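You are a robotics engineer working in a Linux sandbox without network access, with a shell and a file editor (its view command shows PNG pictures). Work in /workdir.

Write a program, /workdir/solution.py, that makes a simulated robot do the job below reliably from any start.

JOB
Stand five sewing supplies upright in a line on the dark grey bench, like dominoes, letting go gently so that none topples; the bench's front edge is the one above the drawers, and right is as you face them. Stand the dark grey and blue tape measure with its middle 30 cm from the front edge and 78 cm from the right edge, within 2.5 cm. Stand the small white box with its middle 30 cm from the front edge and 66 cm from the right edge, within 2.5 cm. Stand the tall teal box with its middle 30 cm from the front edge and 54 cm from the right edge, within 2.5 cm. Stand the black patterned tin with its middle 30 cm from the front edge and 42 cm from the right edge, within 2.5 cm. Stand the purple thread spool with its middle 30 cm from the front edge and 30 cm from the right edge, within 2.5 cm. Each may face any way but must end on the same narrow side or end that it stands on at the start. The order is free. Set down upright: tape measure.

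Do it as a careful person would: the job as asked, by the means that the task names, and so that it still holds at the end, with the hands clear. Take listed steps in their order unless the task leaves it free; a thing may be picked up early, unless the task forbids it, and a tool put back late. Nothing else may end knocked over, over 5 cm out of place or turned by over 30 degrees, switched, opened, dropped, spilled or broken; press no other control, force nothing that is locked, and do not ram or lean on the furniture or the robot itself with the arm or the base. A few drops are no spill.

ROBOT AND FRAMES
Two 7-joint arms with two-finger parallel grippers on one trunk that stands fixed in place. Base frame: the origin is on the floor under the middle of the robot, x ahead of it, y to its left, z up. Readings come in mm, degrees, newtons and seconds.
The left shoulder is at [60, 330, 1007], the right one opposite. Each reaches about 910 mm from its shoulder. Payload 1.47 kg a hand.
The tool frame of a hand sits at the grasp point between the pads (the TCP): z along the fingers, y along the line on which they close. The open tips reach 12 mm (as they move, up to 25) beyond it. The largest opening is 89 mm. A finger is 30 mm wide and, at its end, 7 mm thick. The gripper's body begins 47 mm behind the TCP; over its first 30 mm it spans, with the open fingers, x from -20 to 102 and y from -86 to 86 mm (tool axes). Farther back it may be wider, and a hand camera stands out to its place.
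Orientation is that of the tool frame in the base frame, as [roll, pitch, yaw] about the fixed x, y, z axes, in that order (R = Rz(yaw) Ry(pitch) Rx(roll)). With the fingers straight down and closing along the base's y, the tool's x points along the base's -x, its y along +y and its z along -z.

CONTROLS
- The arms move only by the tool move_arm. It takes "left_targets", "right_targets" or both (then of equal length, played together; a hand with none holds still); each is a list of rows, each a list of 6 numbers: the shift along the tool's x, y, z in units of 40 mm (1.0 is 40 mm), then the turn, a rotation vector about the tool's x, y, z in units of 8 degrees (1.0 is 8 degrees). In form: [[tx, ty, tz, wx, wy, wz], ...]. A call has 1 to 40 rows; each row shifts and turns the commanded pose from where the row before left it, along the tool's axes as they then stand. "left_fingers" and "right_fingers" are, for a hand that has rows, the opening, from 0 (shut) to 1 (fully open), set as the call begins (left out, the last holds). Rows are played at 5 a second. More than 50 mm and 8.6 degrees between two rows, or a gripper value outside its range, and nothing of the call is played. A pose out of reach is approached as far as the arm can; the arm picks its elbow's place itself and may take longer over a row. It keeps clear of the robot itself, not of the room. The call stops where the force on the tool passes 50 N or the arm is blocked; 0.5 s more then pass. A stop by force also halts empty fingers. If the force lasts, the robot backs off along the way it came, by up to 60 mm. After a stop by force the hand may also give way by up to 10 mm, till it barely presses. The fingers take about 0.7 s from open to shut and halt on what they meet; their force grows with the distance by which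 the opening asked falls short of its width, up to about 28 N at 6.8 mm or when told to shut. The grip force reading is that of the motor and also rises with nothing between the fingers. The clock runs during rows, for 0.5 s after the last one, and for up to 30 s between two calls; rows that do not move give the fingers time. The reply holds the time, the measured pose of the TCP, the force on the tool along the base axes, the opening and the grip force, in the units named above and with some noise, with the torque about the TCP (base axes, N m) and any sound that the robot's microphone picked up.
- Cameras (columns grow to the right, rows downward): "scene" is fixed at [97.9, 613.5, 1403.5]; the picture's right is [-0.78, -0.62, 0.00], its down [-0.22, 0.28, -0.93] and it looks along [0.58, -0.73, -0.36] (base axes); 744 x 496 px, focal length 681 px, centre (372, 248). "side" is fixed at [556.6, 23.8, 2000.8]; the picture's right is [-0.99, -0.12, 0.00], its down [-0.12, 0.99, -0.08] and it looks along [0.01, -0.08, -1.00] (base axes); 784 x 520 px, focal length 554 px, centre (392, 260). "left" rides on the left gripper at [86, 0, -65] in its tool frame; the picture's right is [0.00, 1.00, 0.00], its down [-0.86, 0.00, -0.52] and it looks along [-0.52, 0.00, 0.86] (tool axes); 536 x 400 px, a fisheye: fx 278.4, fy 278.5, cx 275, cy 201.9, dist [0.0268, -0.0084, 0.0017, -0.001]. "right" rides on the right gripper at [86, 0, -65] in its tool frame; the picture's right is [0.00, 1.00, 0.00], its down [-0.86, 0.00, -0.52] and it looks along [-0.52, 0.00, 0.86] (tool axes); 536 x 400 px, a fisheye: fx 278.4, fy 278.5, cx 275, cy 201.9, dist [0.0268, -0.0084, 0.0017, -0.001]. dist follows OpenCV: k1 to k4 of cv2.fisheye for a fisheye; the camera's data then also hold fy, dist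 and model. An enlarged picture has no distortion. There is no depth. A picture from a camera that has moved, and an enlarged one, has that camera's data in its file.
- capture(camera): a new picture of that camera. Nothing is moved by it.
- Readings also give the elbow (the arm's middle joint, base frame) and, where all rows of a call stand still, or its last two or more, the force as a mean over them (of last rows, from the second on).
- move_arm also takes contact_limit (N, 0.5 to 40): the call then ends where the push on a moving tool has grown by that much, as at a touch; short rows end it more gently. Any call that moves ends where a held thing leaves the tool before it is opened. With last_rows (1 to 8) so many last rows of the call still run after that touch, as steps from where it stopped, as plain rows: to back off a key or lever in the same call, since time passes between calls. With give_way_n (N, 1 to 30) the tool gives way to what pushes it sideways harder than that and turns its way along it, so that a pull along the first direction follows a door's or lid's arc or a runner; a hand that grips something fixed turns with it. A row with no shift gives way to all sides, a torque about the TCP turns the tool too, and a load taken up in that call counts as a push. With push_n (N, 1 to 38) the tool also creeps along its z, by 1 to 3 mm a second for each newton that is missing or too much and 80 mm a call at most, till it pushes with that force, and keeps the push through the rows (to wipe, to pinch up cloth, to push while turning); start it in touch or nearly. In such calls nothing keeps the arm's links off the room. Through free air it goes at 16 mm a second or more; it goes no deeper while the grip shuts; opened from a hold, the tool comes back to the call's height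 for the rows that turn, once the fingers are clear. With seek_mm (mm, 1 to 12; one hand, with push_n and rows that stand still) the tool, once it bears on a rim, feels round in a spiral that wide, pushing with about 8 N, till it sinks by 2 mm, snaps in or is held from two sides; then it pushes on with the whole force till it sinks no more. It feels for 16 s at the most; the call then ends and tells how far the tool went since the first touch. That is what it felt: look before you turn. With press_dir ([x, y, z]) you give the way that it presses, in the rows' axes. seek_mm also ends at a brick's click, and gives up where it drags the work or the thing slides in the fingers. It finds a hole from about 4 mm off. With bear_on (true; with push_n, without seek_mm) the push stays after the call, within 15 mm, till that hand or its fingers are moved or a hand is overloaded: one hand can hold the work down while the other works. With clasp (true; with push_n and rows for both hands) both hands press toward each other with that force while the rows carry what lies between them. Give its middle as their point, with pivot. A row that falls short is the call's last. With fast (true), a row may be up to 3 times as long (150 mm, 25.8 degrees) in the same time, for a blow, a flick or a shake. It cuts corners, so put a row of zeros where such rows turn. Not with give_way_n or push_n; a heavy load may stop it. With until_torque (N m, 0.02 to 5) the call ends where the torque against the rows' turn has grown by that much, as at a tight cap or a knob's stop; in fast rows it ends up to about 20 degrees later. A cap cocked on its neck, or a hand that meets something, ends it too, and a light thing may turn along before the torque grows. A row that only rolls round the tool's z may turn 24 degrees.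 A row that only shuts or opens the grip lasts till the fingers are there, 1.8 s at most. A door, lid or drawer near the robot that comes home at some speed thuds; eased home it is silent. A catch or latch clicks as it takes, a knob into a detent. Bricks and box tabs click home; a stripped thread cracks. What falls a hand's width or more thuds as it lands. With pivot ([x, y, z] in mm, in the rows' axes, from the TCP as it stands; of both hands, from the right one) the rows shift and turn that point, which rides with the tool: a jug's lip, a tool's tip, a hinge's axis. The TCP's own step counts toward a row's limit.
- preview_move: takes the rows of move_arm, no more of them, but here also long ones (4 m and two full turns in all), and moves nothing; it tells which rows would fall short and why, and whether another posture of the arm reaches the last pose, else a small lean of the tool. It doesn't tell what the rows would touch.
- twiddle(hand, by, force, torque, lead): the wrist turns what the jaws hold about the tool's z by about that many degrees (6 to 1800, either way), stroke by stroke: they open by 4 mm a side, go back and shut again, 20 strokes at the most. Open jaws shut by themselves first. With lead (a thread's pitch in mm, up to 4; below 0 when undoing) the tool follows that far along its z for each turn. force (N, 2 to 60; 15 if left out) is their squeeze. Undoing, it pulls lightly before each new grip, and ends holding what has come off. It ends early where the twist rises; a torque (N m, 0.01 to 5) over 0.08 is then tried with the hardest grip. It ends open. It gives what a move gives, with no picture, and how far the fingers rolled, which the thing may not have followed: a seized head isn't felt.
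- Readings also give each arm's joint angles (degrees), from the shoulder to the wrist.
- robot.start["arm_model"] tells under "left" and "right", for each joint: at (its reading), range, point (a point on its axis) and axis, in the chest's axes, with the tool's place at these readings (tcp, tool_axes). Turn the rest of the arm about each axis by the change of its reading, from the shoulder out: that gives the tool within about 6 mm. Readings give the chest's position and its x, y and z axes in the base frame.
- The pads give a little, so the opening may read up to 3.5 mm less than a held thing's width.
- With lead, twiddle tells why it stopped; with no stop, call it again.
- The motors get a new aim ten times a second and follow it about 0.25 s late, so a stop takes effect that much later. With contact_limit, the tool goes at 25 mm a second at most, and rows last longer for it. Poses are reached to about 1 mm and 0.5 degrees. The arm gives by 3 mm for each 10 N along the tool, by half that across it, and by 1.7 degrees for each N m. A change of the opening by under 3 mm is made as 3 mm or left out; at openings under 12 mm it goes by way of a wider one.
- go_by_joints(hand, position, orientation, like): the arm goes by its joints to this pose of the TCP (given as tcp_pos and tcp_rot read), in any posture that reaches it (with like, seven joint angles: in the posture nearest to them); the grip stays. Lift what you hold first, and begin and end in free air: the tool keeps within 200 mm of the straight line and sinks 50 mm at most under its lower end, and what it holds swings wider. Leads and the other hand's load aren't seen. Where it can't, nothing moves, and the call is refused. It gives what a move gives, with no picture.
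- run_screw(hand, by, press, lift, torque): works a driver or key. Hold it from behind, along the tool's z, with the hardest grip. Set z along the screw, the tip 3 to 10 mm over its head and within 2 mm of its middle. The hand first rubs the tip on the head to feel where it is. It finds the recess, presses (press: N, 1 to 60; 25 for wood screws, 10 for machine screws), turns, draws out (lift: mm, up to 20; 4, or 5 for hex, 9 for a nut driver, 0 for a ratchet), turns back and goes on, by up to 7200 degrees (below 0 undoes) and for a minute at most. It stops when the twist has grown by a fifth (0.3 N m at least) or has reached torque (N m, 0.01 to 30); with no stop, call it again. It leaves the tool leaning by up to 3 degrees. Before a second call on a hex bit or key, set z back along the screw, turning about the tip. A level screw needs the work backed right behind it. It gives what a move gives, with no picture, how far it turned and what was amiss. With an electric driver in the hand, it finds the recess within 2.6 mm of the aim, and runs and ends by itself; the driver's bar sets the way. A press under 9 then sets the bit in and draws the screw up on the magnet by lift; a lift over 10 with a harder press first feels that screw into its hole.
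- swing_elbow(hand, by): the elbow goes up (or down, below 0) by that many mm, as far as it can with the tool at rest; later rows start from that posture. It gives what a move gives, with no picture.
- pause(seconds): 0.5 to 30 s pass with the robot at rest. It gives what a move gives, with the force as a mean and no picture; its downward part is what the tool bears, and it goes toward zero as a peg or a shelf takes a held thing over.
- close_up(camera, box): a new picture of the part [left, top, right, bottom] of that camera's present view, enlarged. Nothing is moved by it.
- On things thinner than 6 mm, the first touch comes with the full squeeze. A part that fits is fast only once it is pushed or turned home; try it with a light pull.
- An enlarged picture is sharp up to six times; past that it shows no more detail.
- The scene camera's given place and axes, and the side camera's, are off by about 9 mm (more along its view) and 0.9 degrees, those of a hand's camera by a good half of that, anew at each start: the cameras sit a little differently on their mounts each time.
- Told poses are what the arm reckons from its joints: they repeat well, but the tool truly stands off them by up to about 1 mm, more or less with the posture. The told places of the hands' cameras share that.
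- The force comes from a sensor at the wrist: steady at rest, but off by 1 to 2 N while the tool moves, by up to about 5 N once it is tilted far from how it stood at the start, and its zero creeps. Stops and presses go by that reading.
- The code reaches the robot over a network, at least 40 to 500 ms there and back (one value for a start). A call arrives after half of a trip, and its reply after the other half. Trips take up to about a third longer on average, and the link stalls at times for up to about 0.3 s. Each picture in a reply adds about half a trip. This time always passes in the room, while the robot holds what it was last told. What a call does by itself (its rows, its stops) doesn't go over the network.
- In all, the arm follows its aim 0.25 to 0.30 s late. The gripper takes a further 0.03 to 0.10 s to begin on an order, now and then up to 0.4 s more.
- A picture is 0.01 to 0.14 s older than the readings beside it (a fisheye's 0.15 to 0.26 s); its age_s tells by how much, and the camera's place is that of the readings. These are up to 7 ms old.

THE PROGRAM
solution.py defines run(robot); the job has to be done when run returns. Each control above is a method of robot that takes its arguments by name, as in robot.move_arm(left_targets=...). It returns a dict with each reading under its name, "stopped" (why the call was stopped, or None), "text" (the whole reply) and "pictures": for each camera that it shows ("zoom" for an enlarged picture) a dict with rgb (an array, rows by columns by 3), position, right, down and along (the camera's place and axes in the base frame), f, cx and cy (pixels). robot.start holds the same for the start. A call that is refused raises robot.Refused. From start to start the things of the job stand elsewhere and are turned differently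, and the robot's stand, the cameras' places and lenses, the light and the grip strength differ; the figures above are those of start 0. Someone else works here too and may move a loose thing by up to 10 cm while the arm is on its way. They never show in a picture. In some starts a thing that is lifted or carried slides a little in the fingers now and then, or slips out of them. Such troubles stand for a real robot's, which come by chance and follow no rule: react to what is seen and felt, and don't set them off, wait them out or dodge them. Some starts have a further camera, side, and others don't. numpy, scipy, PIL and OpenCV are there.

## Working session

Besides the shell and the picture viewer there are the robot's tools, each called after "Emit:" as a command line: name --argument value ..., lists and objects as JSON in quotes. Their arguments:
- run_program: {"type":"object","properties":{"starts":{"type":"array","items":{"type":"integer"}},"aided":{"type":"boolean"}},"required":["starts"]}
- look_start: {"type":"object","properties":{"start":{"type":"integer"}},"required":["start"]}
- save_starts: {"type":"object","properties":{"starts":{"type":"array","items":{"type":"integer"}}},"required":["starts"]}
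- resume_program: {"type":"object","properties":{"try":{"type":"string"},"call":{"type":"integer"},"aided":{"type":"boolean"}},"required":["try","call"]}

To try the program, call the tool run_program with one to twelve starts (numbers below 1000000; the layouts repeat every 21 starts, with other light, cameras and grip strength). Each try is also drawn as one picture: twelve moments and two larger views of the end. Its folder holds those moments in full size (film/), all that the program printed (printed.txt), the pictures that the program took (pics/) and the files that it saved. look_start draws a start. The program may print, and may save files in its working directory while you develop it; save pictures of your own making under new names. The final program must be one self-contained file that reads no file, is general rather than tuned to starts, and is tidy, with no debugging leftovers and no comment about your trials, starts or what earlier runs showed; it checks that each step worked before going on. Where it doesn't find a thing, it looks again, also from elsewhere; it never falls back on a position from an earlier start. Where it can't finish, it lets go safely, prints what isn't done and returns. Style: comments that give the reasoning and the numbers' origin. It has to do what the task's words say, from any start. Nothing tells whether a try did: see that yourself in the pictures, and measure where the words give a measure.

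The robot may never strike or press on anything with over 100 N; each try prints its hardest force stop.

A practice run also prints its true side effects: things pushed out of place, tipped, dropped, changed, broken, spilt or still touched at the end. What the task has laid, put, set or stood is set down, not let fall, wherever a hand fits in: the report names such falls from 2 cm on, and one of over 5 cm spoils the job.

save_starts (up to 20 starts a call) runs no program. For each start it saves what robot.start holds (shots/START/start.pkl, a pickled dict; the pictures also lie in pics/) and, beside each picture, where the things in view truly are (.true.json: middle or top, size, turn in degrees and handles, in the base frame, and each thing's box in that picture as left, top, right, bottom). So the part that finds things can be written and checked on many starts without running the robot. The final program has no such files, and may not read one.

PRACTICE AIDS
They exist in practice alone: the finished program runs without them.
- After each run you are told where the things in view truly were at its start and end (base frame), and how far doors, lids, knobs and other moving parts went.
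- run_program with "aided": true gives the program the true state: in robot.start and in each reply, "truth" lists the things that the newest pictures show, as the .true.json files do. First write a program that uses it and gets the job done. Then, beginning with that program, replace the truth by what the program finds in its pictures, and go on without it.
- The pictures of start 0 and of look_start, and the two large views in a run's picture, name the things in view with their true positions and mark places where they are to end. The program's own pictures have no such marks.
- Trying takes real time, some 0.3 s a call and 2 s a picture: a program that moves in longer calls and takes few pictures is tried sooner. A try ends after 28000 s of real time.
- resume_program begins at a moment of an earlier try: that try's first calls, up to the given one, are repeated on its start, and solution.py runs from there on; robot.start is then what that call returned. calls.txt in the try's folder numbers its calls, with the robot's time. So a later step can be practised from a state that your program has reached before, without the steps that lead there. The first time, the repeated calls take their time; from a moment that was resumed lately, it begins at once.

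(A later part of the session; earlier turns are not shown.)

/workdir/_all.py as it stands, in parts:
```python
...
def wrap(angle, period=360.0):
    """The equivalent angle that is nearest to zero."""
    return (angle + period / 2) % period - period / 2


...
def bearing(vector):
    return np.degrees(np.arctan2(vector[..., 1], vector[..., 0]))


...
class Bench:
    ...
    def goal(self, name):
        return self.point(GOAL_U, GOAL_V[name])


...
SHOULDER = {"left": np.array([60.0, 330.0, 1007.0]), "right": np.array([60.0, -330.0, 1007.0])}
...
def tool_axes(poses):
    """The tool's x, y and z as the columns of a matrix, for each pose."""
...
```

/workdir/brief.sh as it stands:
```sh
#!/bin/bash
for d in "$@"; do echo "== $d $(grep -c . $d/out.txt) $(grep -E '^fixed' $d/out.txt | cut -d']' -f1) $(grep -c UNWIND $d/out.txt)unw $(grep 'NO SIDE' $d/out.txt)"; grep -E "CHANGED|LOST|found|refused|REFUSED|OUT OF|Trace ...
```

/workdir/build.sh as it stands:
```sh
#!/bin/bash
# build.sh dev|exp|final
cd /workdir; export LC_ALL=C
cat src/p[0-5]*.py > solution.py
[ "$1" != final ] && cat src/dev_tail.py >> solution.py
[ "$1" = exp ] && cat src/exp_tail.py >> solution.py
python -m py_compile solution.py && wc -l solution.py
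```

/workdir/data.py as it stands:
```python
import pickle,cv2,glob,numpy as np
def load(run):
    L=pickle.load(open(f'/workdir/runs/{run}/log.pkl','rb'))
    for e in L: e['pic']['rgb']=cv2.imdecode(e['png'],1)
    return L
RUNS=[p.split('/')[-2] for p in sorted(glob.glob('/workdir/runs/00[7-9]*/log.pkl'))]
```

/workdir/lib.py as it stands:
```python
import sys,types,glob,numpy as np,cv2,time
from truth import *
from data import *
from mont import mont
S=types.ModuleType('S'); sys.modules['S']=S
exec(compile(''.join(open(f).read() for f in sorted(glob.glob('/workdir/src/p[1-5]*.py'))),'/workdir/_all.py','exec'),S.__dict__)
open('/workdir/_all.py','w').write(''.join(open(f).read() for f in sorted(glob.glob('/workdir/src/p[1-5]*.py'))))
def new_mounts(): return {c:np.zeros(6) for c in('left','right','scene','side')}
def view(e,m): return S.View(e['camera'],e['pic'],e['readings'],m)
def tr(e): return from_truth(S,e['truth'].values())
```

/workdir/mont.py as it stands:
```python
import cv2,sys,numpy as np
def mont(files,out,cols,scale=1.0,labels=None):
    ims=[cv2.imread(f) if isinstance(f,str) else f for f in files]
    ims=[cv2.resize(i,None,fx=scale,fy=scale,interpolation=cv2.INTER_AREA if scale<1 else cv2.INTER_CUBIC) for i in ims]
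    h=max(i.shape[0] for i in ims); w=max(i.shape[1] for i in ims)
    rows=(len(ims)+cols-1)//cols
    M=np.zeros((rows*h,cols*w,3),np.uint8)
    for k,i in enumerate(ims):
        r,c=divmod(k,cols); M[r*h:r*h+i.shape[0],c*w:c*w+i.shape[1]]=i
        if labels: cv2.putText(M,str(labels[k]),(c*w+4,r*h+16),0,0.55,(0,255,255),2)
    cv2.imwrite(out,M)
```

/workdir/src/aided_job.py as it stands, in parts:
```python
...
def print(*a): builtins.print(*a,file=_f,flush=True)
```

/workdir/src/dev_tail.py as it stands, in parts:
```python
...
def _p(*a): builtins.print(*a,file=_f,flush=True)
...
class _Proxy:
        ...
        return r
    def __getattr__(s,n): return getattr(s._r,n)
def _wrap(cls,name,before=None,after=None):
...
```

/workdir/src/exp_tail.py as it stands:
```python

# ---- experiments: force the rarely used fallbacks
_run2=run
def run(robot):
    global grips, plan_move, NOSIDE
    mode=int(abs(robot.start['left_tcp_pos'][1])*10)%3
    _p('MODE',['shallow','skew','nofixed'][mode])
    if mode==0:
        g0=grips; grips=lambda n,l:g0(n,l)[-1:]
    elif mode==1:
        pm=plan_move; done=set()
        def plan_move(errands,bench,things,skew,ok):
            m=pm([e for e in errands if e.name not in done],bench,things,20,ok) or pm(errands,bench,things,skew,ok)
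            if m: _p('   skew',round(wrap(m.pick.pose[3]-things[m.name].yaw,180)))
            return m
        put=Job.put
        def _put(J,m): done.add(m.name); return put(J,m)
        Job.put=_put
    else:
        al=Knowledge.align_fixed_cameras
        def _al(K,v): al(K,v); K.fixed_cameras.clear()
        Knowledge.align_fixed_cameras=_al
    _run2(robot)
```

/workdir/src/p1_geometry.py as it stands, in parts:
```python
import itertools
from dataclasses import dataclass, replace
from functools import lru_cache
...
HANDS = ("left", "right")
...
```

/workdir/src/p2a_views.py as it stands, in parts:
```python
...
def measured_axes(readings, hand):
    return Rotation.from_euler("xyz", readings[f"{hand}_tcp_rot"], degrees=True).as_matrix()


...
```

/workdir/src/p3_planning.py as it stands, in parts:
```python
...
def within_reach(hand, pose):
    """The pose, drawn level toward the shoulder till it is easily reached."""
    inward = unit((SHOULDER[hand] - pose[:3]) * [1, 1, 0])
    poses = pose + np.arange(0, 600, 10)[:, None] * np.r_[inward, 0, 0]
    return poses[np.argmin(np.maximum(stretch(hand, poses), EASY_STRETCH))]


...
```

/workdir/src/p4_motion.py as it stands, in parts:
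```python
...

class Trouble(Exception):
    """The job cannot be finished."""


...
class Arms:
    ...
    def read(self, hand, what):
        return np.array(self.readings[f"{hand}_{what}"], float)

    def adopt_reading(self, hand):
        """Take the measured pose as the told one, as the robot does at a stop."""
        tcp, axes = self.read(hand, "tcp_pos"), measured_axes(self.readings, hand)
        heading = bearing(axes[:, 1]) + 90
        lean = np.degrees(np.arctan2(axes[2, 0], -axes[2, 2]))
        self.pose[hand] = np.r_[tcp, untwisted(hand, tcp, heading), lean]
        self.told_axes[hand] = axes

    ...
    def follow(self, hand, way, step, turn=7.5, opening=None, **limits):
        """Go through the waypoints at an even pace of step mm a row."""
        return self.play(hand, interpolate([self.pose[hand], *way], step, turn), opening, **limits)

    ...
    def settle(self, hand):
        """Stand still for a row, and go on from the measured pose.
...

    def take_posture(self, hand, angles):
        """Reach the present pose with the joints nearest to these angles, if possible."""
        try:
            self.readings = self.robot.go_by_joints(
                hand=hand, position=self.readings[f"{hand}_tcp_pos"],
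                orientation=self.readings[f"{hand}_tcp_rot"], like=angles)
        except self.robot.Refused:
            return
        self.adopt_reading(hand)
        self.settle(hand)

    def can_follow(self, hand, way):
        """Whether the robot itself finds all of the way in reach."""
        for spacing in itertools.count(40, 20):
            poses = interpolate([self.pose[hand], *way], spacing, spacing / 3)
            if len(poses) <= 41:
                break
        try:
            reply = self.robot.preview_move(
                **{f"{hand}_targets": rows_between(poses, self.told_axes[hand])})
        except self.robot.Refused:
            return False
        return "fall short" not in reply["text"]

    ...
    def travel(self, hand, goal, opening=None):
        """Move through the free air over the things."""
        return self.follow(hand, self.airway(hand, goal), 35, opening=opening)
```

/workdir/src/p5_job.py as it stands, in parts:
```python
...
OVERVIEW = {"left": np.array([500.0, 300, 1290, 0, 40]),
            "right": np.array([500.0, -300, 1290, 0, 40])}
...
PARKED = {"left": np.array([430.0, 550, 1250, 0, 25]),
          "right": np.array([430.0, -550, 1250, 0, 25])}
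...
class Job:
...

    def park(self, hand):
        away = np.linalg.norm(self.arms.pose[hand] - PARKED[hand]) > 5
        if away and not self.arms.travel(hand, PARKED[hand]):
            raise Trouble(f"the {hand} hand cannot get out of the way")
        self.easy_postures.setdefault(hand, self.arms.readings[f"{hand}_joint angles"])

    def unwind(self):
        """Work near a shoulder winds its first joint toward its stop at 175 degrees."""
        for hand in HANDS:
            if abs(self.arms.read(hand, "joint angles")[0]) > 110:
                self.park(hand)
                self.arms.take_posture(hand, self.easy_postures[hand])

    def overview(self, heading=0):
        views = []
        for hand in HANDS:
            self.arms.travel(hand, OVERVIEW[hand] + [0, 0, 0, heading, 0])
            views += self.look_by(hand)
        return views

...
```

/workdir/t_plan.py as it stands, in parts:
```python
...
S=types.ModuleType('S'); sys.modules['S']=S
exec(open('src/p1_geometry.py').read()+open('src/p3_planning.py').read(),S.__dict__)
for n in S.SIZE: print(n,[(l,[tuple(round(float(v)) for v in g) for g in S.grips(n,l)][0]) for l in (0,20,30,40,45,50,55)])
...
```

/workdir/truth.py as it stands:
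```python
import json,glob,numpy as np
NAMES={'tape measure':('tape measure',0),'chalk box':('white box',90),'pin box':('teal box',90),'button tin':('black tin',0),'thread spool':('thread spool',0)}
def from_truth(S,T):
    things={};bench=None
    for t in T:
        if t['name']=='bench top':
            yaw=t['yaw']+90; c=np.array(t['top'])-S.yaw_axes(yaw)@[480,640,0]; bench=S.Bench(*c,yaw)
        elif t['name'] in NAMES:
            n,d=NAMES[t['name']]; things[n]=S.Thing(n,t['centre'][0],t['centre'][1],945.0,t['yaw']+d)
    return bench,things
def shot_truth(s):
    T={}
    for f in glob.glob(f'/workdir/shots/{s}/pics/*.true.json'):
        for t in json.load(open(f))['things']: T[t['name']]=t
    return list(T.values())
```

```bash
cd /workdir && cat runs/013_start156/out.txt | cut -c1-600; cat runs/013_start156/calls.txt | cut -c1-400; ./brief.sh runs/013_*; python - <<'EOF'
from data import *
L=load('013_start156')
for e in L:
    r=e['readings']; print(e['tag'],e['camera'],r['time'],r['left_tcp_pos'],r['left_tcp_rot'],r['left_joint angles'],r['left_elbow'],'|',r['right_tcp_pos'],r['right_joint angles'])
EOF
```

```text
   stop t=3.0 left tcp=[455.8, 387.5, 1185.1] w=88.9 F=[-0.1, 0.0, 0.3] lim=None OUT OF REACH left hand out of reach, approached as far as the arm can: row 7 (row 7: the arm would meet the robot's body; short by 7.0 mm and 6.0 degrees)
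sketch True Bench(x=np.float64(34.455332456890176), y=np.float64(-660.3774246521751), z=np.float64(931.0276792298112), yaw=np.float64(-45.0)) tea(518,-345,135) 0.7s
   stop t=13.0 left tcp=[456.1, 387.6, 1185.0] w=88.9 F=[0.0, 0.0, 0.4] lim=None OUT OF REACH left hand out of reach, approached as far as the arm can: row 1 (row 1: the arm would meet the robot's body; short by 9.0 mm and 7.0 degrees)
1 3.0 s move_arm
2 3.8 s move_arm
3 3.9 s capture
4 9.7 s move_arm
5 10.5 s move_arm
6 10.6 s capture
7 13.0 s move_arm
== runs/013_start140 49 fixed ['scene' 0unw NO SIDE CAMERA
  check#22 white box tol=6.0 ok=False CHANGED whi by 88.1mm 4deg  [tea0.97/0.5 whi1.00/1.6 thr0.00/0.0 tap0.98/0.5 bla0.00/0.0] 0.3s
== runs/013_start141 44 fixed ['scene', 'side' 0unw 
== runs/013_start143 49 fixed ['scene' 0unw NO SIDE CAMERA
  check#22 white box tol=6.0 ok=False CHANGED whi by 99.8mm -1deg  [tea1.00/0.3 whi0.99/2.0 thr0.00/0.0 tap0.99/0.8 bla0.00/0.0] 0.2s
== runs/013_start144 45 fixed ['scene' 0unw NO SIDE CAMERA
== runs/013_start145 44 fixed ['scene', 'side' 0unw 
== runs/013_start146 45 fixed ['scene' 0unw NO SIDE CAMERA
== runs/013_start147 48 fixed ['scene', 'side' 0unw 
  check#37 thread spool tol=6.0 ok=False CHANGED thr by 81.6mm 5deg  [tea0.00/0.0 whi0.00/0.0 thr1.00/2.0 tap0.00/0.0 bla1.00/0.2] 0.1s
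== runs/013_start148 44 fixed ['scene', 'side' 0unw 
== runs/013_start149 45 fixed ['scene' 0unw NO SIDE CAMERA
== runs/013_start150 44 fixed ['scene', 'side' 0unw 
== runs/013_start156 3  0unw 
   stop t=3.0 left tcp=[455.8, 387.5, 1185.1] w=88.9 F=[-0.1, 0.0, 0.3] lim=None OUT OF REACH left hand out of reach, approached as far as the arm can: row 7 (row 7: the arm w
   stop t=13.0 left tcp=[456.1, 387.6, 1185.0] w=88.9 F=[0.0, 0.0, 0.4] lim=None OUT OF REACH left hand out of reach, approached as far as the arm can: row 1 (row 1: the arm w
== runs/013_start163 52 fixed ['scene' 0unw NO SIDE CAMERA
  check#43 thread spool tol=6.0 ok=False CHANGED thr by 80.5mm -13deg  [tea0.00/0.0 whi0.00/0.0 thr0.99/1.2 tap0.00/0.0 bla0.87/0.2] 0.1s
  check#44 thread spool tol=2.5 ok=False CHANGED thr by 3.3mm 7deg  [tea1.00/0.5 whi0.00/0.0 thr1.00/3.0 tap0.82/0.2 bla0.91/1.0] 0.0s
start scene 0.0 [344.1, 401.7, 1150.7] [179.9, 0.0, -180.0] [70.1, -57.9, -37.8, 112.6, -34.9, 114.5, -148.4] [13.1, 554.0, 1198.0] | [291.9, -409.4, 1245.6] [-58.0, -36.0, 18.5, 97.9, 12.0, 116.2, 142.5]
start right 0.0 [344.1, 401.7, 1150.7] [179.9, 0.0, -180.0] [70.1, -57.9, -37.8, 112.6, -34.9, 114.5, -148.4] [13.1, 554.0, 1198.0] | [291.9, -409.4, 1245.6] [-58.0, -36.0, 18.5, 97.9, 12.0, 116.2, 142.5]
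start left 0.0 [344.1, 401.7, 1150.7] [179.9, 0.0, -180.0] [70.1, -57.9, -37.8, 112.6, -34.9, 114.5, -148.4] [13.1, 554.0, 1198.0] | [291.9, -409.4, 1245.6] [-58.0, -36.0, 18.5, 97.9, 12.0, 116.2, 142.5]
start side 0.0 [344.1, 401.7, 1150.7] [179.9, 0.0, -180.0] [70.1, -57.9, -37.8, 112.6, -34.9, 114.5, -148.4] [13.1, 554.0, 1198.0] | [291.9, -409.4, 1245.6] [-58.0, -36.0, 18.5, 97.9, 12.0, 116.2, 142.5]
first left 3.8 [455.9, 387.5, 1185.1] [-180.0, -9.9, 135.3] [134.0, -70.0, -35.6, 75.8, -73.7, 155.4, -175.4] [263.1, 495.7, 1147.9] | [291.8, -409.6, 1245.6] [-58.0, -36.0, 18.5, 97.9, 12.0, 116.2, 142.5]
first right 10.5 [455.4, 388.1, 1185.3] [-180.0, -9.9, 135.3] [133.9, -69.9, -35.6, 75.8, -73.6, 155.4, -175.4] [262.8, 497.0, 1147.9] | [499.8, -299.9, 1289.8] [-12.2, -30.1, 11.3, 108.2, 6.4, 61.2, -1.0]
```

View /workdir/runs/013_start156/film.png

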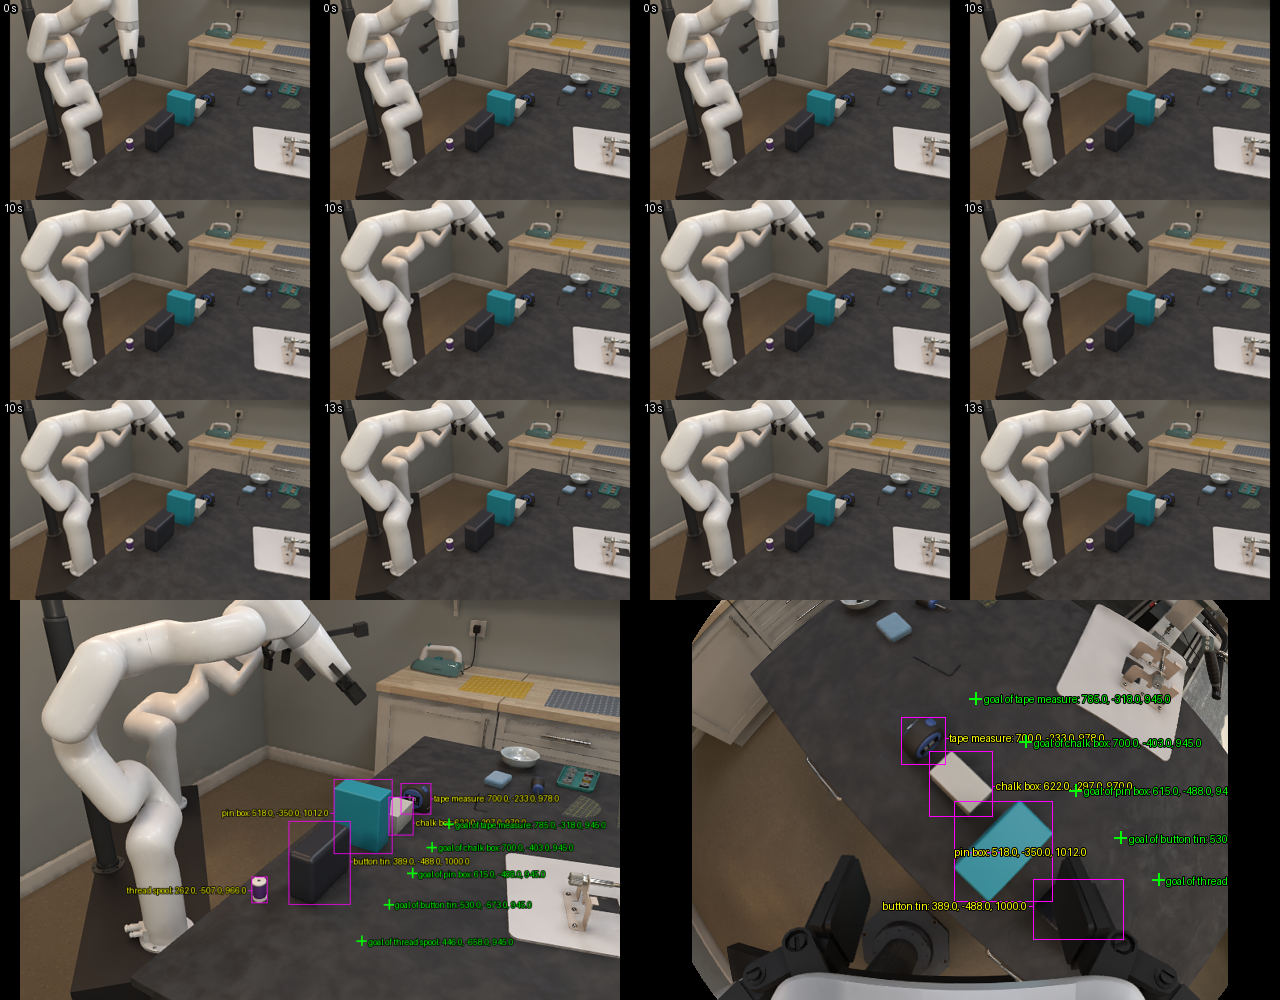

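```bash
cd /workdir && python - <<'EOF'
import pickle,glob,numpy as np
from lib import S
rows=[]
for f in sorted(glob.glob('shots/*/start.pkl'),key=lambda f:int(f.split('/')[1])):
    rows.append((int(f.split('/')[1]),pickle.load(open(f,'rb'))))
for f in sorted(glob.glob('runs/01*/log.pkl')):
    rows.append((int(f.split('/')[1].split('start')[1]),pickle.load(open(f,'rb'))[0]['readings']))
T={h:[] for h in S.HANDS}
for s,r in rows:
    for h in S.HANDS:
        p=np.array(r[h+'_tcp_pos']); j=np.array(r[h+'_joint angles']); hd=S.bearing(S.measured_axes(r,h)[:,1])+90
        tw=S.wrap(hd-S.bearing(p-S.SHOULDER[h])); j7=j[6]*(1 if h=='left' else -1)
        T[h].append([*p,tw,*j])
        if abs(tw-j7)>25 or s%21 in(9,16): print(s,s%21,h,p,round(tw),j)
np.set_printoptions(suppress=True,linewidth=200)
for h in T: print(h,len(T[h]),'\n',np.percentile(T[h],[0,10,50,90,100],axis=0).round())
m=rows[0][1]['arm_model']
for h in S.HANDS: print(h,[ (j['range'],np.round(j['axis'],2).tolist()) for j in m[h]['joints']] if 'joints' in m[h] else m[h])
EOF
```

```text
9 9 left [ 392.1   -1.3 1178.4] -135 [  35.7    2.8    9.7   78.6   -0.4   98.7 -134.6]
9 9 right [ 264.2 -289.2 1266. ] 169 [  64.5  -41.5  -19.8   94.7  -15.7  124.  -139.6]
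16 16 left [ 318.9  -33.5 1150.3] -125 [  45.8   -4.     8.2   91.1    0.6   92.9 -125.9]
16 16 right [ 253.  -387.7 1242.2] -163 [-60.  -43.6  16.4 102.1  13.1 119.9 138.7]
30 9 left [ 319.   -30.  1151.2] -126 [  43.6   -4.6    9.9   91.6    0.8   92.9 -126.4]
30 9 right [ 343.  -369.5 1196.2] -172 [  71.2  -49.8  -35.2  104.   -29.6  116.7 -147.7]
37 16 left [ 462.7   -8.  1226.8] -140 [  36.    31.3   11.3   27.9   -6.9  121.1 -137.7]
37 16 right [ 298.9 -353.4 1257.9] -174 [-65.  -40.   25.2  94.   18.3 121.6 144.6]
114 9 left [ 391.4  -11.2 1171.3] -134 [  35.     3.6   11.4   78.9   -0.7   97.6 -133.7]
114 9 right [ 272.3 -280.9 1266.7] 167 [  65.4  -39.7  -20.7   93.6  -15.6  123.4 -139.5]
121 16 left [ 391.5   -2.6 1150.9] -135 [  45.7    0.8   -0.6   85.6    0.    93.6 -134.9]
121 16 right [ 388.6 -539.7 1204. ] -148 [-54.6 -12.   18.1  89.4   3.7 101.9 144. ]
135 9 left [ 318.1  -35.4 1178. ] -125 [  48.7   -1.9    5.9   84.     0.2   97.9 -125.4]
135 9 right [ 256.8 -296.3 1277.1] 170 [  63.6  -40.9  -19.1   91.9  -15.5  126.5 -140.3]
142 16 left [ 391.1  -21.7 1150.8] -133 [ 4.670e+01  3.700e+00  1.000e-01  8.230e+01  0.000e+00  9.410e+01
 -1.332e+02]
142 16 right [ 340.2 -397.1 1275.1] -167 [-75.8 -30.3  32.6  83.8  18.6 121.  143. ]
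156 9 left [ 344.1  401.7 1150.7] 166 [  70.1  -57.9  -37.8  112.6  -34.9  114.5 -148.4]
156 9 right [ 291.9 -409.4 1245.6] -161 [-58.  -36.   18.5  97.9  12.  116.2 142.5]
163 16 left [ 318.8  -36.4 1151.1] -125 [  51.4   -3.5    3.3   90.5    0.2   93.  -125.2]
163 16 right [ 373.8 -454.  1176.7] -158 [-59.3 -26.4  25.6 104.1  11.3 100.1 145.9]
left 88 
 [[ 256.  -36. 1150. -156.  -55.  -58.  -38.   28.  -35.   93. -148.]
 [ 283.   72. 1175. -153.  -45.  -25.  -28.   81.  -10.   97. -144.]
 [ 346.  206. 1217. -125.   35.  -12.   -9.   88.   -2.  106. -126.]
 [ 369.  628. 1263.  139.   68.   -6.    5.   96.    0.  114.  140.]
 [ 463.  644. 1280.  166.   74.   31.   11.  113.    4.  121.  142.]]
right 88 
 [[ 253. -540. 1172. -174.  -76.  -50.  -35.   74.  -30.   96. -148.]
 [ 294. -283. 1179.  135.   37.  -29.  -28.   81.  -12.  100. -143.]
 [ 357. -143. 1234.  147.   59.  -19.  -19.   89.   -5.  109. -140.]
 [ 375.  -92. 1269.  154.   70.  -11.    4.   99.    1.  117. -136.]
 [ 389.  -65. 1280.  170.   84.   -4.   33.  106.   19.  126.  146.]]
left {'at': [41.42, -16.12, 0.38, 80.85, -0.05, 115.42, -138.27], 'range': [[-175.0, 175.0], [-116.0, 118.0], [-175.0, 175.0], [-3.0, 181.0], [-175.0, 175.0], [-95.0, 178.0], [-175.0, 175.0]], 'point': [[60.0, 330.0, 0.0], [60.0, 330.0, 0.0], [-1.0, 383.8, 281.5], [36.6, 350.2, 296.1], [242.6, 165.5, 512.3], [242.6, 165.5, 512.3], [299.3, 115.3, 415.1]], 'axis': [[0.0, 0.0, -1.0], [0.6615, 0.7499, 0.0], [0.2082, -0.1836, -0.9607], [0.6663, 0.7457, 0.0018], [-0.6738, 0.6031, -0.4268], [0.666, 0.7459, 0.0027], [0.0002, -0.0038, 1.0]], 'slides': [False, False, False, False, False, False, False], 'tcp': [299.3, 115.9, 265.3], 'tool_axes': [[-1.0, 0.0006, 0.0002], [0.0006, 1.0, 0.0038], [-0.0002, 0.0038, -1.0]]}
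right {'at': [65.13, -17.03, -25.11, 83.86, -7.62, 111.37, -141.87], 'range': [[-175.0, 175.0], [-116.0, 118.0], [-175.0, 175.0], [-3.0, 181.0], [-175.0, 175.0], [-95.0, 178.0], [-175.0, 175.0]], 'point': [[60.0, -330.0, 0.0], [60.0, -330.0, 0.0], [23.9, -407.8, 280.2], [63.2, -376.0, 294.1], [298.2, -204.5, 490.9], [298.2, -204.5, 490.9], [358.0, -157.3, 394.0]], 'axis': [[0.0, 0.0, 1.0], [-0.9073, 0.4205, 0.0], [-0.1231, -0.2657, 0.9562], [-0.6509, 0.749, 0.1243], [0.7317, 0.5751, 0.3659], [-0.6182, 0.786, 0.0008], [0.0008, 0.0016, -1.0]], 'slides': [False, False, False, False, False, False, False], 'tcp': [358.1, -157.1, 244.2], 'tool_axes': [[-1.0, -0.001, -0.0008], [-0.001, 1.0, 0.0016], [0.0008, 0.0016, -1.0]]}
```

```bash
cd /workdir && python - <<'EOF'
import pickle,glob,numpy as np
from lib import S
np.set_printoptions(suppress=True,linewidth=200)
D=[]
for f in sorted(glob.glob('runs/01*/log.pkl')):
  for e in pickle.load(open(f,'rb'))[4:]:
    r=e['readings']
    for h in S.HANDS:
        p=np.array(r[h+'_tcp_pos']); j=np.array(r[h+'_joint angles']); hd=S.bearing(S.measured_axes(r,h)[:,1])+90
        tw=S.wrap(hd-S.bearing(p-S.SHOULDER[h])); j7=j[6]*(1 if h=='left' else -1)
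        D.append([abs(S.wrap(tw-j7)),tw,*j])
D=np.array(D); print(np.percentile(D,[0,1,50,99,100],axis=0).round()); print(np.unique(D[np.argsort(-D[:,0])[:60]].round(-1),axis=0))
EOF
```

```text
[[   0. -167.  -76.  -89. -157.   42. -108.    7. -175.]
 [   0.  -82.  -24.  -61. -144.   57.  -53.   30. -103.]
 [  10.    4.   20.  -23.  -31.   97.   -6.   80.  -16.]
 [  40.  100.  142.   47.   30.  135.   51.  109.   75.]
 [  58.  170.  174.   83.   59.  151.   90.  155.  150.]]
[[  40. -100.   30.  -40.  -30.  120.  -40.  120.  140.]
 [  40.  -60.   80.  -40.  -50.  130.  -50.   80.  100.]
 [  40.  -10.   50.  -60.  -50.  120.  -60.   90.   50.]
 [  40.   -0.  100.  -60.  -30.  100.  -70.  100.   50.]
 [  40.   30.   30.   10.   -0.  100.  -50.   30.   70.]
 [  40.   30.  100.   80. -120.  110.   80.   60.  -10.]
 [  40.   30.  110.   80. -120.  110.   80.   60.  -10.]
 [  40.  100.   30.  -90.  -60.  140.  -40.   90.  -60.]
 [  40.  100.   30.  -90.  -50.  140.  -30.  100.  -50.]
 [  50. -100.   30.  -50.  -40.  130.  -40.  110.  150.]
 [  50. -100.   30.  -50.  -40.  140.  -40.  100.  150.]
 [  50.  -60.   80.  -40.  -50.  140.  -60.   80.  110.]
 [  50.  -30.  -10.   10.   50.  110.  -70.   40.   80.]
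 [  50.   10.   -0.   10.   10.  120.  -50.   10.   60.]
 [  50.   30.   90.  -70.  -30.   90.  -70.  120.   20.]
 [  50.  100.   30.  -80.  -40.  120.  -30.  110.  -50.]
 [  60.  130.  130.  -70.  -40.   80.  -70.  160. -180.]]
```

```bash
cd /workdir && python - <<'EOF'
p='src/p4_motion.py'; s=open(p).read()
s=s.replace('''class Trouble(Exception):''','''# Joint angles with the elbow up and nothing twisted.
EASY_POSTURE = [0, -25, 0, 100, 0, 75, 0]


class Trouble(Exception):''')
old=s[s.index("        heading = bearing(axes[:, 1]) + 90"):s.index("        self.told_axes[hand] = axes")]
new='''        # The last joint tells which way round the hand has turned from the
        # arm's direction. The left arm's joints mirror the right one's.
        twist = self.read(hand, "joint angles")[6] * (1 if hand == "left" else -1)
        roughly = bearing(tcp - SHOULDER[hand]) + twist
        heading = roughly + wrap(bearing(axes[:, 1]) + 90 - roughly)
        lean = np.degrees(np.arctan2(axes[2, 0], -axes[2, 2]))
        self.pose[hand] = np.r_[tcp, heading, lean]
'''
s=s.replace(old,new)
old=s[s.index("    def take_posture"):s.index("    def can_follow")]
s=s.replace(old,'')
s=s.rstrip('\n')+'''

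    def is_wound(self, hand):
        """Work near a shoulder winds its first joint toward its stop at 175 degrees."""
        return abs(self.read(hand, "joint angles")[0]) > 110

    def retire(self, hand, goal):
        """Go to a pose high up. True if the hand is there.

        An arm that is wound up, or stuck on its way, goes by its joints into
        an easy posture. That way may sag by 50 mm, so the hand rises first.
        """
        if not self.is_wound(hand) and self.travel(hand, goal):
            return True
        pose = self.pose[hand]
        self.follow(hand, [within_reach(hand, np.r_[pose[:2], goal[2], pose[3:]])], 35)
        if self.pose[hand][2] > goal[2] - 50:
            orientation = Rotation.from_matrix(tool_axes(goal)).as_euler("xyz", degrees=True)
            with contextlib.suppress(self.robot.Refused):
                self.readings = self.robot.go_by_joints(
                    hand=hand, position=goal[:3].tolist(), orientation=orientation.tolist(),
                    like=EASY_POSTURE)
                self.adopt_reading(hand)
                self.settle(hand)
        return self.travel(hand, goal)


'''
open(p,'w').write(s)
EOF
grep -n "unwind\|easy_post\|take_posture" src/*.py
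```

```text
src/dev_tail.py:53:_wrap(Arms,'take_posture',lambda A,h,a:(A.readings[h+'_joint angles'],A.readings['time']),lambda A,r,c,dt,h,a:_p('  UNWIND',h,c,'->',A.readings[h+'_joint angles'],A.readings['time'],A.pose[h].round(1)))
src/p5_job.py:30:        self.easy_postures = {}
src/p5_job.py:48:        self.easy_postures.setdefault(hand, self.arms.readings[f"{hand}_joint angles"])
src/p5_job.py:50:    def unwind(self):
src/p5_job.py:55:                self.arms.take_posture(hand, self.easy_postures[hand])
src/p5_job.py:224:                self.unwind()
```

```bash
cd /workdir && python - <<'EOF'
p='src/p4_motion.py'; s=open(p).read()
s=s.replace('''        if not self.is_wound(hand) and self.travel(hand, goal):
            return True
''','''        was_wound = self.is_wound(hand)
        if self.travel(hand, goal) and not was_wound:
            return True
''').replace("An arm that is wound up, or stuck on its way, goes by its joints into\n        an easy posture.","An arm that was wound up, or gets stuck, then goes by its joints into\n        an easy posture.")
open(p,'w').write(s)
p='src/p1_geometry.py'; s=open(p).read()
s=s.replace("import itertools\n","import contextlib\nimport itertools\n"); open(p,'w').write(s)
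p='src/p5_job.py'; s=open(p).read()
s=s.replace("        self.easy_postures = {}\n","")
old=s[s.index("    def park(self, hand):"):s.index("    def overview")]
new='''    def park(self, hand):
        away = np.linalg.norm(self.arms.pose[hand] - PARKED[hand]) > 5
        if away and not self.arms.retire(hand, PARKED[hand]):
            raise Trouble(f"the {hand} hand cannot get out of the way")

'''
s=s.replace(old,new)
s=s.replace("self.arms.travel(hand, OVERVIEW[hand]","self.arms.retire(hand, OVERVIEW[hand]")
s=s.replace("                self.unwind()\n","""                for hand in filter(self.arms.is_wound, HANDS):
                    self.park(hand)
""")
open(p,'w').write(s)
p='src/dev_tail.py'; s=open(p).read()
s=''.join(l for l in s.splitlines(True) if 'take_posture' not in l)
s=s.replace("    def __getattr__(s,n)","""    def go_by_joints(s,**k):
        h=k['hand']; a=s.last[h+'_joint angles']
        try: r=s.last=s._r.go_by_joints(**k)
        except s.Refused as e: _p('   REFUSED by joints',e); raise
        _p('  UNWIND',h,a,'->',r[h+'_joint angles'],r['time'],r[h+'_tcp_pos'],r[h+'_tcp_rot']); return r
    def __getattr__(s,n)""")
open(p,'w').write(s)
EOF
./build.sh dev; sed -n '/^class Arms/,$p' src/p4_motion.py
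```

```text
1600 solution.py
class Arms:
    """Both arms, with the poses they were last told and their newest readings."""

    def __init__(self, robot):
        self.robot = robot
        self.readings = robot.start
        self.pose, self.told_axes = {}, {}
        for hand in HANDS:
            self.adopt_reading(hand)

    def read(self, hand, what):
        return np.array(self.readings[f"{hand}_{what}"], float)

    def adopt_reading(self, hand):
        """Take the measured pose as the told one, as the robot does at a stop."""
        tcp, axes = self.read(hand, "tcp_pos"), measured_axes(self.readings, hand)
        # The last joint tells which way round the hand has turned from the
        # arm's direction. The left arm's joints mirror the right one's.
        twist = self.read(hand, "joint angles")[6] * (1 if hand == "left" else -1)
        roughly = bearing(tcp - SHOULDER[hand]) + twist
        heading = roughly + wrap(bearing(axes[:, 1]) + 90 - roughly)
        lean = np.degrees(np.arctan2(axes[2, 0], -axes[2, 2]))
        self.pose[hand] = np.r_[tcp, heading, lean]
        self.told_axes[hand] = axes

    def play(self, hand, poses, opening=None, **limits):
        """Run through the poses, one a row. False if the robot stopped short."""
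        for first in range(0, len(poses) - 1, 40):
            part = poses[first:first + 41]
            call = {f"{hand}_targets": rows_between(part, self.told_axes[hand]), **limits}
            if opening is not None:
                call[f"{hand}_fingers"] = float(np.clip(opening / FULL_OPENING, 0, 1))
            try:
                self.readings = self.robot.move_arm(**call)
            except self.robot.Refused:
                return False
            self.pose[hand], self.told_axes[hand] = part[-1], tool_axes(part[-1])
            if self.readings["stopped"] or "out of reach" in self.readings["text"]:
                self.adopt_reading(hand)
                return False
        return True

    def follow(self, hand, way, step, turn=7.5, opening=None, **limits):
        """Go through the waypoints at an even pace of step mm a row."""
        return self.play(hand, interpolate([self.pose[hand], *way], step, turn), opening, **limits)

    def glide(self, hand, way, step, turn, **limits):
        """Go through the waypoints with a soft start and end."""
        poses = eased(interpolate([self.pose[hand], *way], 2, 1), step, turn)
        return self.play(hand, poses, **limits)

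    def set_fingers(self, hand, opening):
        """Open or shut with the arm at rest; 0.8 s cover the fingers' stroke."""
        self.follow(hand, [self.pose[hand]] * 4, 1, opening=opening)

    def settle(self, hand):
        """Stand still for a row, and go on from the measured pose.

        A hand's picture is up to 0.26 s older than the readings beside it,
        and each stop by force shifts the told pose by about a millimetre.
        """
        self.follow(hand, [self.pose[hand]], 1)
        self.adopt_reading(hand)

    def can_follow(self, hand, way):
        """Whether the robot itself finds all of the way in reach."""
        for spacing in itertools.count(40, 20):
            poses = interpolate([self.pose[hand], *way], spacing, spacing / 3)
            if len(poses) <= 41:
                break
        try:
            reply = self.robot.preview_move(
                **{f"{hand}_targets": rows_between(poses, self.told_axes[hand])})
        except self.robot.Refused:
            return False
        return "fall short" not in reply["text"]

    def airway(self, hand, goal):
        """Waypoints to a pose high over the bench, bent inward where out of reach."""
        start = self.pose[hand]
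        way = []
        for pose in interpolate([start, goal], 120, 45)[1:-1]:
            # Keeping 400 mm from the shoulder keeps the hand off the robot.
            out = (pose[:3] - SHOULDER[hand]) * [1, 1, 0]
            push = unit(out) * max(400 - np.linalg.norm(out), 0)
            way.append(within_reach(hand, pose + np.r_[push, 0, 0]))
        return way + [goal]

    def travel(self, hand, goal, opening=None):
        """Move through the free air over the things."""
        return self.follow(hand, self.airway(hand, goal), 35, opening=opening)

    def is_wound(self, hand):
        """Work near a shoulder winds its first joint toward its stop at 175 degrees."""
        return abs(self.read(hand, "joint angles")[0]) > 110

    def retire(self, hand, goal):
        """Go to a pose high up. True if the hand is there.

        An arm that was wound up, or gets stuck, then goes by its joints into
        an easy posture. That way may sag by 50 mm, so the hand rises first.
        """
        was_wound = self.is_wound(hand)
        if self.travel(hand, goal) and not was_wound:
            return True
        pose = self.pose[hand]
        self.follow(hand, [within_reach(hand, np.r_[pose[:2], goal[2], pose[3:]])], 35)
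        if self.pose[hand][2] > goal[2] - 50:
            orientation = Rotation.from_matrix(tool_axes(goal)).as_euler("xyz", degrees=True)
            with contextlib.suppress(self.robot.Refused):
                self.readings = self.robot.go_by_joints(
                    hand=hand, position=goal[:3].tolist(), orientation=orientation.tolist(),
                    like=EASY_POSTURE)
                self.adopt_reading(hand)
                self.settle(hand)
        return self.travel(hand, goal)
```

Emit:
save_starts --starts '[177,184,198,205,219,226,240,247,261,268,282,289,303,310,324,331,345,352,366,373]'

```text
shots/177: start.pkl, pics/000_scene.true.json, pics/000_right.true.json, pics/000_left.true.json, pics/000_side.true.json
shots/184: start.pkl, pics/000_scene.true.json, pics/000_right.true.json, pics/000_left.true.json, pics/000_side.true.json
shots/198: start.pkl, pics/000_scene.true.json, pics/000_right.true.json, pics/000_left.true.json, pics/000_side.true.json
shots/205: start.pkl, pics/000_scene.true.json, pics/000_right.true.json, pics/000_left.true.json, pics/000_side.true.json
shots/219: start.pkl, pics/000_scene.true.json, pics/000_right.true.json, pics/000_left.true.json, pics/000_side.true.json
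shots/226: start.pkl, pics/000_scene.true.json, pics/000_right.true.json, pics/000_left.true.json, pics/000_side.true.json
shots/240: start.pkl, pics/000_scene.true.json, pics/000_right.true.json, pics/000_left.true.json, pics/000_side.true.json
shots/247: start.pkl, pics/000_scene.true.json, pics/000_right.true.json, pics/000_left.true.json, pics/000_side.true.json
shots/261: start.pkl, pics/000_scene.true.json, pics/000_right.true.json, pics/000_left.true.json, pics/000_side.true.json
shots/268: start.pkl, pics/000_scene.true.json, pics/000_right.true.json, pics/000_left.true.json, pics/000_side.true.json
shots/282: start.pkl, pics/000_scene.true.json, pics/000_right.true.json, pics/000_left.true.json, pics/000_side.true.json
shots/289: start.pkl, pics/000_scene.true.json, pics/000_right.true.json, pics/000_left.true.json, pics/000_side.true.json
shots/303: start.pkl, pics/000_scene.true.json, pics/000_right.true.json, pics/000_left.true.json, pics/000_side.true.json
shots/310: start.pkl, pics/000_scene.true.json, pics/000_right.true.json, pics/000_left.true.json, pics/000_side.true.json
shots/324: start.pkl, pics/000_scene.true.json, pics/000_right.true.json, pics/000_left.true.json, pics/000_side.true.json
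shots/331: start.pkl, pics/000_scene.true.json, pics/000_right.true.json, pics/000_left.true.json, pics/000_side.true.json
shots/345: start.pkl, pics/000_scene.true.json, pics/000_right.true.json, pics/000_left.true.json, pics/000_side.true.json
shots/352: start.pkl, pics/000_scene.true.json, pics/000_right.true.json, pics/000_left.true.json, pics/000_side.true.json
shots/366: start.pkl, pics/000_scene.true.json, pics/000_right.true.json, pics/000_left.true.json, pics/000_side.true.json
shots/373: start.pkl, pics/000_scene.true.json, pics/000_right.true.json, pics/000_left.true.json, pics/000_side.true.json
```

```bash
cd /workdir; python - <<'EOF'
import pickle,glob,numpy as np
from lib import S
np.set_printoptions(suppress=True,linewidth=220)
for f in sorted(glob.glob('shots/[0-9][0-9][0-9]/start.pkl')):
    r=pickle.load(open(f,'rb')); s=int(f.split('/')[1])
    print(s,s%21,*[f"{np.round(r[h+'_tcp_pos'])} {np.round(r[h+'_joint angles'])}" for h in S.HANDS],np.round(r['pictures']['scene']['position']),np.round(r['pictures']['side']['position']) if 'side' in r['pictures'] else None)
EOF
```

```text
177 9 [ 391.  -13. 1151.] [  42.    2.    4.   84.   -0.   94. -134.] [ 293. -447. 1181.] [-57. -39.  16. 113.  11. 105. 138.] [  442. -1076.  1432.] [ 247. -458. 1908.]
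184 16 [ 315.  -60. 1151.] [  53.    0.    4.   86.    0.   94. -123.] [ 310. -406. 1277.] [-56. -29.  20.  87.  11. 120. 147.] [  721. -1069.  1396.] [ 453. -402. 1954.]
198 9 [ 319.  -18. 1220.] [  50.   -1.    3.   75.    0.  106. -127.] [ 310. -411. 1202.] [-58. -38.  21. 107.  14. 109. 143.] [ 421.  496. 1334.] [ 301. -336. 2301.]
205 16 [ 317.  -48. 1151.] [  53.   -2.    3.   89.    0.   93. -124.] [ 448. -480. 1180.] [-98. -20.  59.  90.  18. 101. 143.] [ 953.  189. 1368.] [ 388. -496. 2303.]
219 9 [ 345.  403. 1204.] [  78.  -54.  -37.  100.  -35.  123. -147.] [ 316. -431. 1181.] [-60. -38.  21. 111.  13. 105. 141.] [   74. -1040.  1408.] [ 772. -140. 2037.]
226 16 [ 391.  -19. 1151.] [  42.    3.    5.   83.   -0.   94. -133.] [ 439. -472. 1195.] [-96. -22.  57.  88.  18. 104. 143.] [  767. -1087.  1264.] [ 741. -563. 2229.]
240 9 [ 319.  -34. 1176.] [  49.   -2.    6.   85.    0.   97. -126.] [ 266. -287. 1229.] [  65.  -46.  -20.  104.  -17.  119. -138.] [  462. -1097.  1369.] [ 453.  -71. 1917.]
247 16 [ 320.  -22. 1177.] [  50.   -4.    4.   87.    0.   97. -127.] [ 315. -391. 1230.] [-56. -36.  22. 100.  14. 113. 147.] [ 912.  252. 1328.] [ 244. -375. 1957.]
261 9 [ 316.  -50. 1174.] [  53.    0.    3.   82.    0.   97. -124.] [ 267. -378. 1259.] [-56. -40.  17.  97.  13. 121. 144.] [  432. -1126.  1246.] [ 390.    5. 1885.]
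268 16 [ 317.  -46. 1151.] [  48.   -2.    7.   89.    0.   93. -124.] [ 347. -407. 1243.] [-52. -27.  22.  93.  10. 112. 152.] [  226. -1136.  1391.] [ 509. -501. 1938.]
282 9 [ 344.  403. 1215.] [  96.  -63.  -33.   95.  -43.  135. -134.] [ 268. -413. 1221.] [-62. -43.  18. 106.  13. 115. 136.] [ 810. -991. 1404.] [ 680. -140. 2072.]
289 16 [ 319.  -30. 1151.] [  46.   -5.    8.   92.    1.   93. -126.] [ 343. -532. 1217.] [-56. -19.  15.  93.   5. 105. 139.] [  730. -1053.  1417.] [ 605. -256. 1925.]
303 9 [ 320.   -3. 1214.] [  51.   -4.    1.   80.    0.  104. -128.] [ 367. -438. 1173.] [-62. -30.  27. 107.  14. 100. 145.] [ 812. -982. 1393.] [ 559. -452. 2292.]
310 16 [ 321.   -0. 1237.] [  46.   -2.    6.   73.    0.  108. -128.] [ 254. -298. 1274.] [  69.  -43.  -20.   93.  -17.  127. -137.] [ 944. -861. 1463.] [ 583. -587. 1907.]
324 9 [ 319.  -25. 1151.] [  44.   -5.    9.   92.    1.   93. -127.] [ 262. -382. 1278.] [-57. -37.  17.  92.  12. 124. 144.] [  537. -1063.  1443.] [ 221. -482. 1913.]
331 16 [ 320.   -1. 1183.] [  48.   -7.    4.   89.    0.   98. -129.] [ 307. -347. 1207.] [-65. -46.  26. 107.  21. 115. 143.] [  760. -1083.  1251.] [ 618. -190. 1916.]
345 9 [ 319.  -26. 1151.] [  51.   -5.    3.   92.    0.   93. -126.] [ 374. -404. 1188.] [-56. -30.  27. 104.  14. 103. 151.] [  266. -1057.  1443.] [ 539. -502. 1922.]
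352 16 [ 319.  -35. 1152.] [  49.   -4.    5.   91.    0.   93. -126.] [ 267. -287. 1205.] [  65.  -50.  -21.  110.  -17.  116. -136.] [  531. -1450.  1560.] [ 461. -254. 1953.]
366 9 [ 319.  -26. 1151.] [  47.   -5.    6.   92.    0.   93. -126.] [ 364. -494. 1181.] [-65. -24.  25. 102.  10. 100. 140.] [  699. -1038.  1392.] [ 548. -107. 1919.]
373 16 [ 320.  -16. 1209.] [  50.   -2.    3.   79.    0.  103. -127.] [ 262. -291. 1243.] [  64.  -45.  -20.  101.  -16.  121. -138.] [  773. -1026.  1423.] [ 442. -313. 1964.]
```

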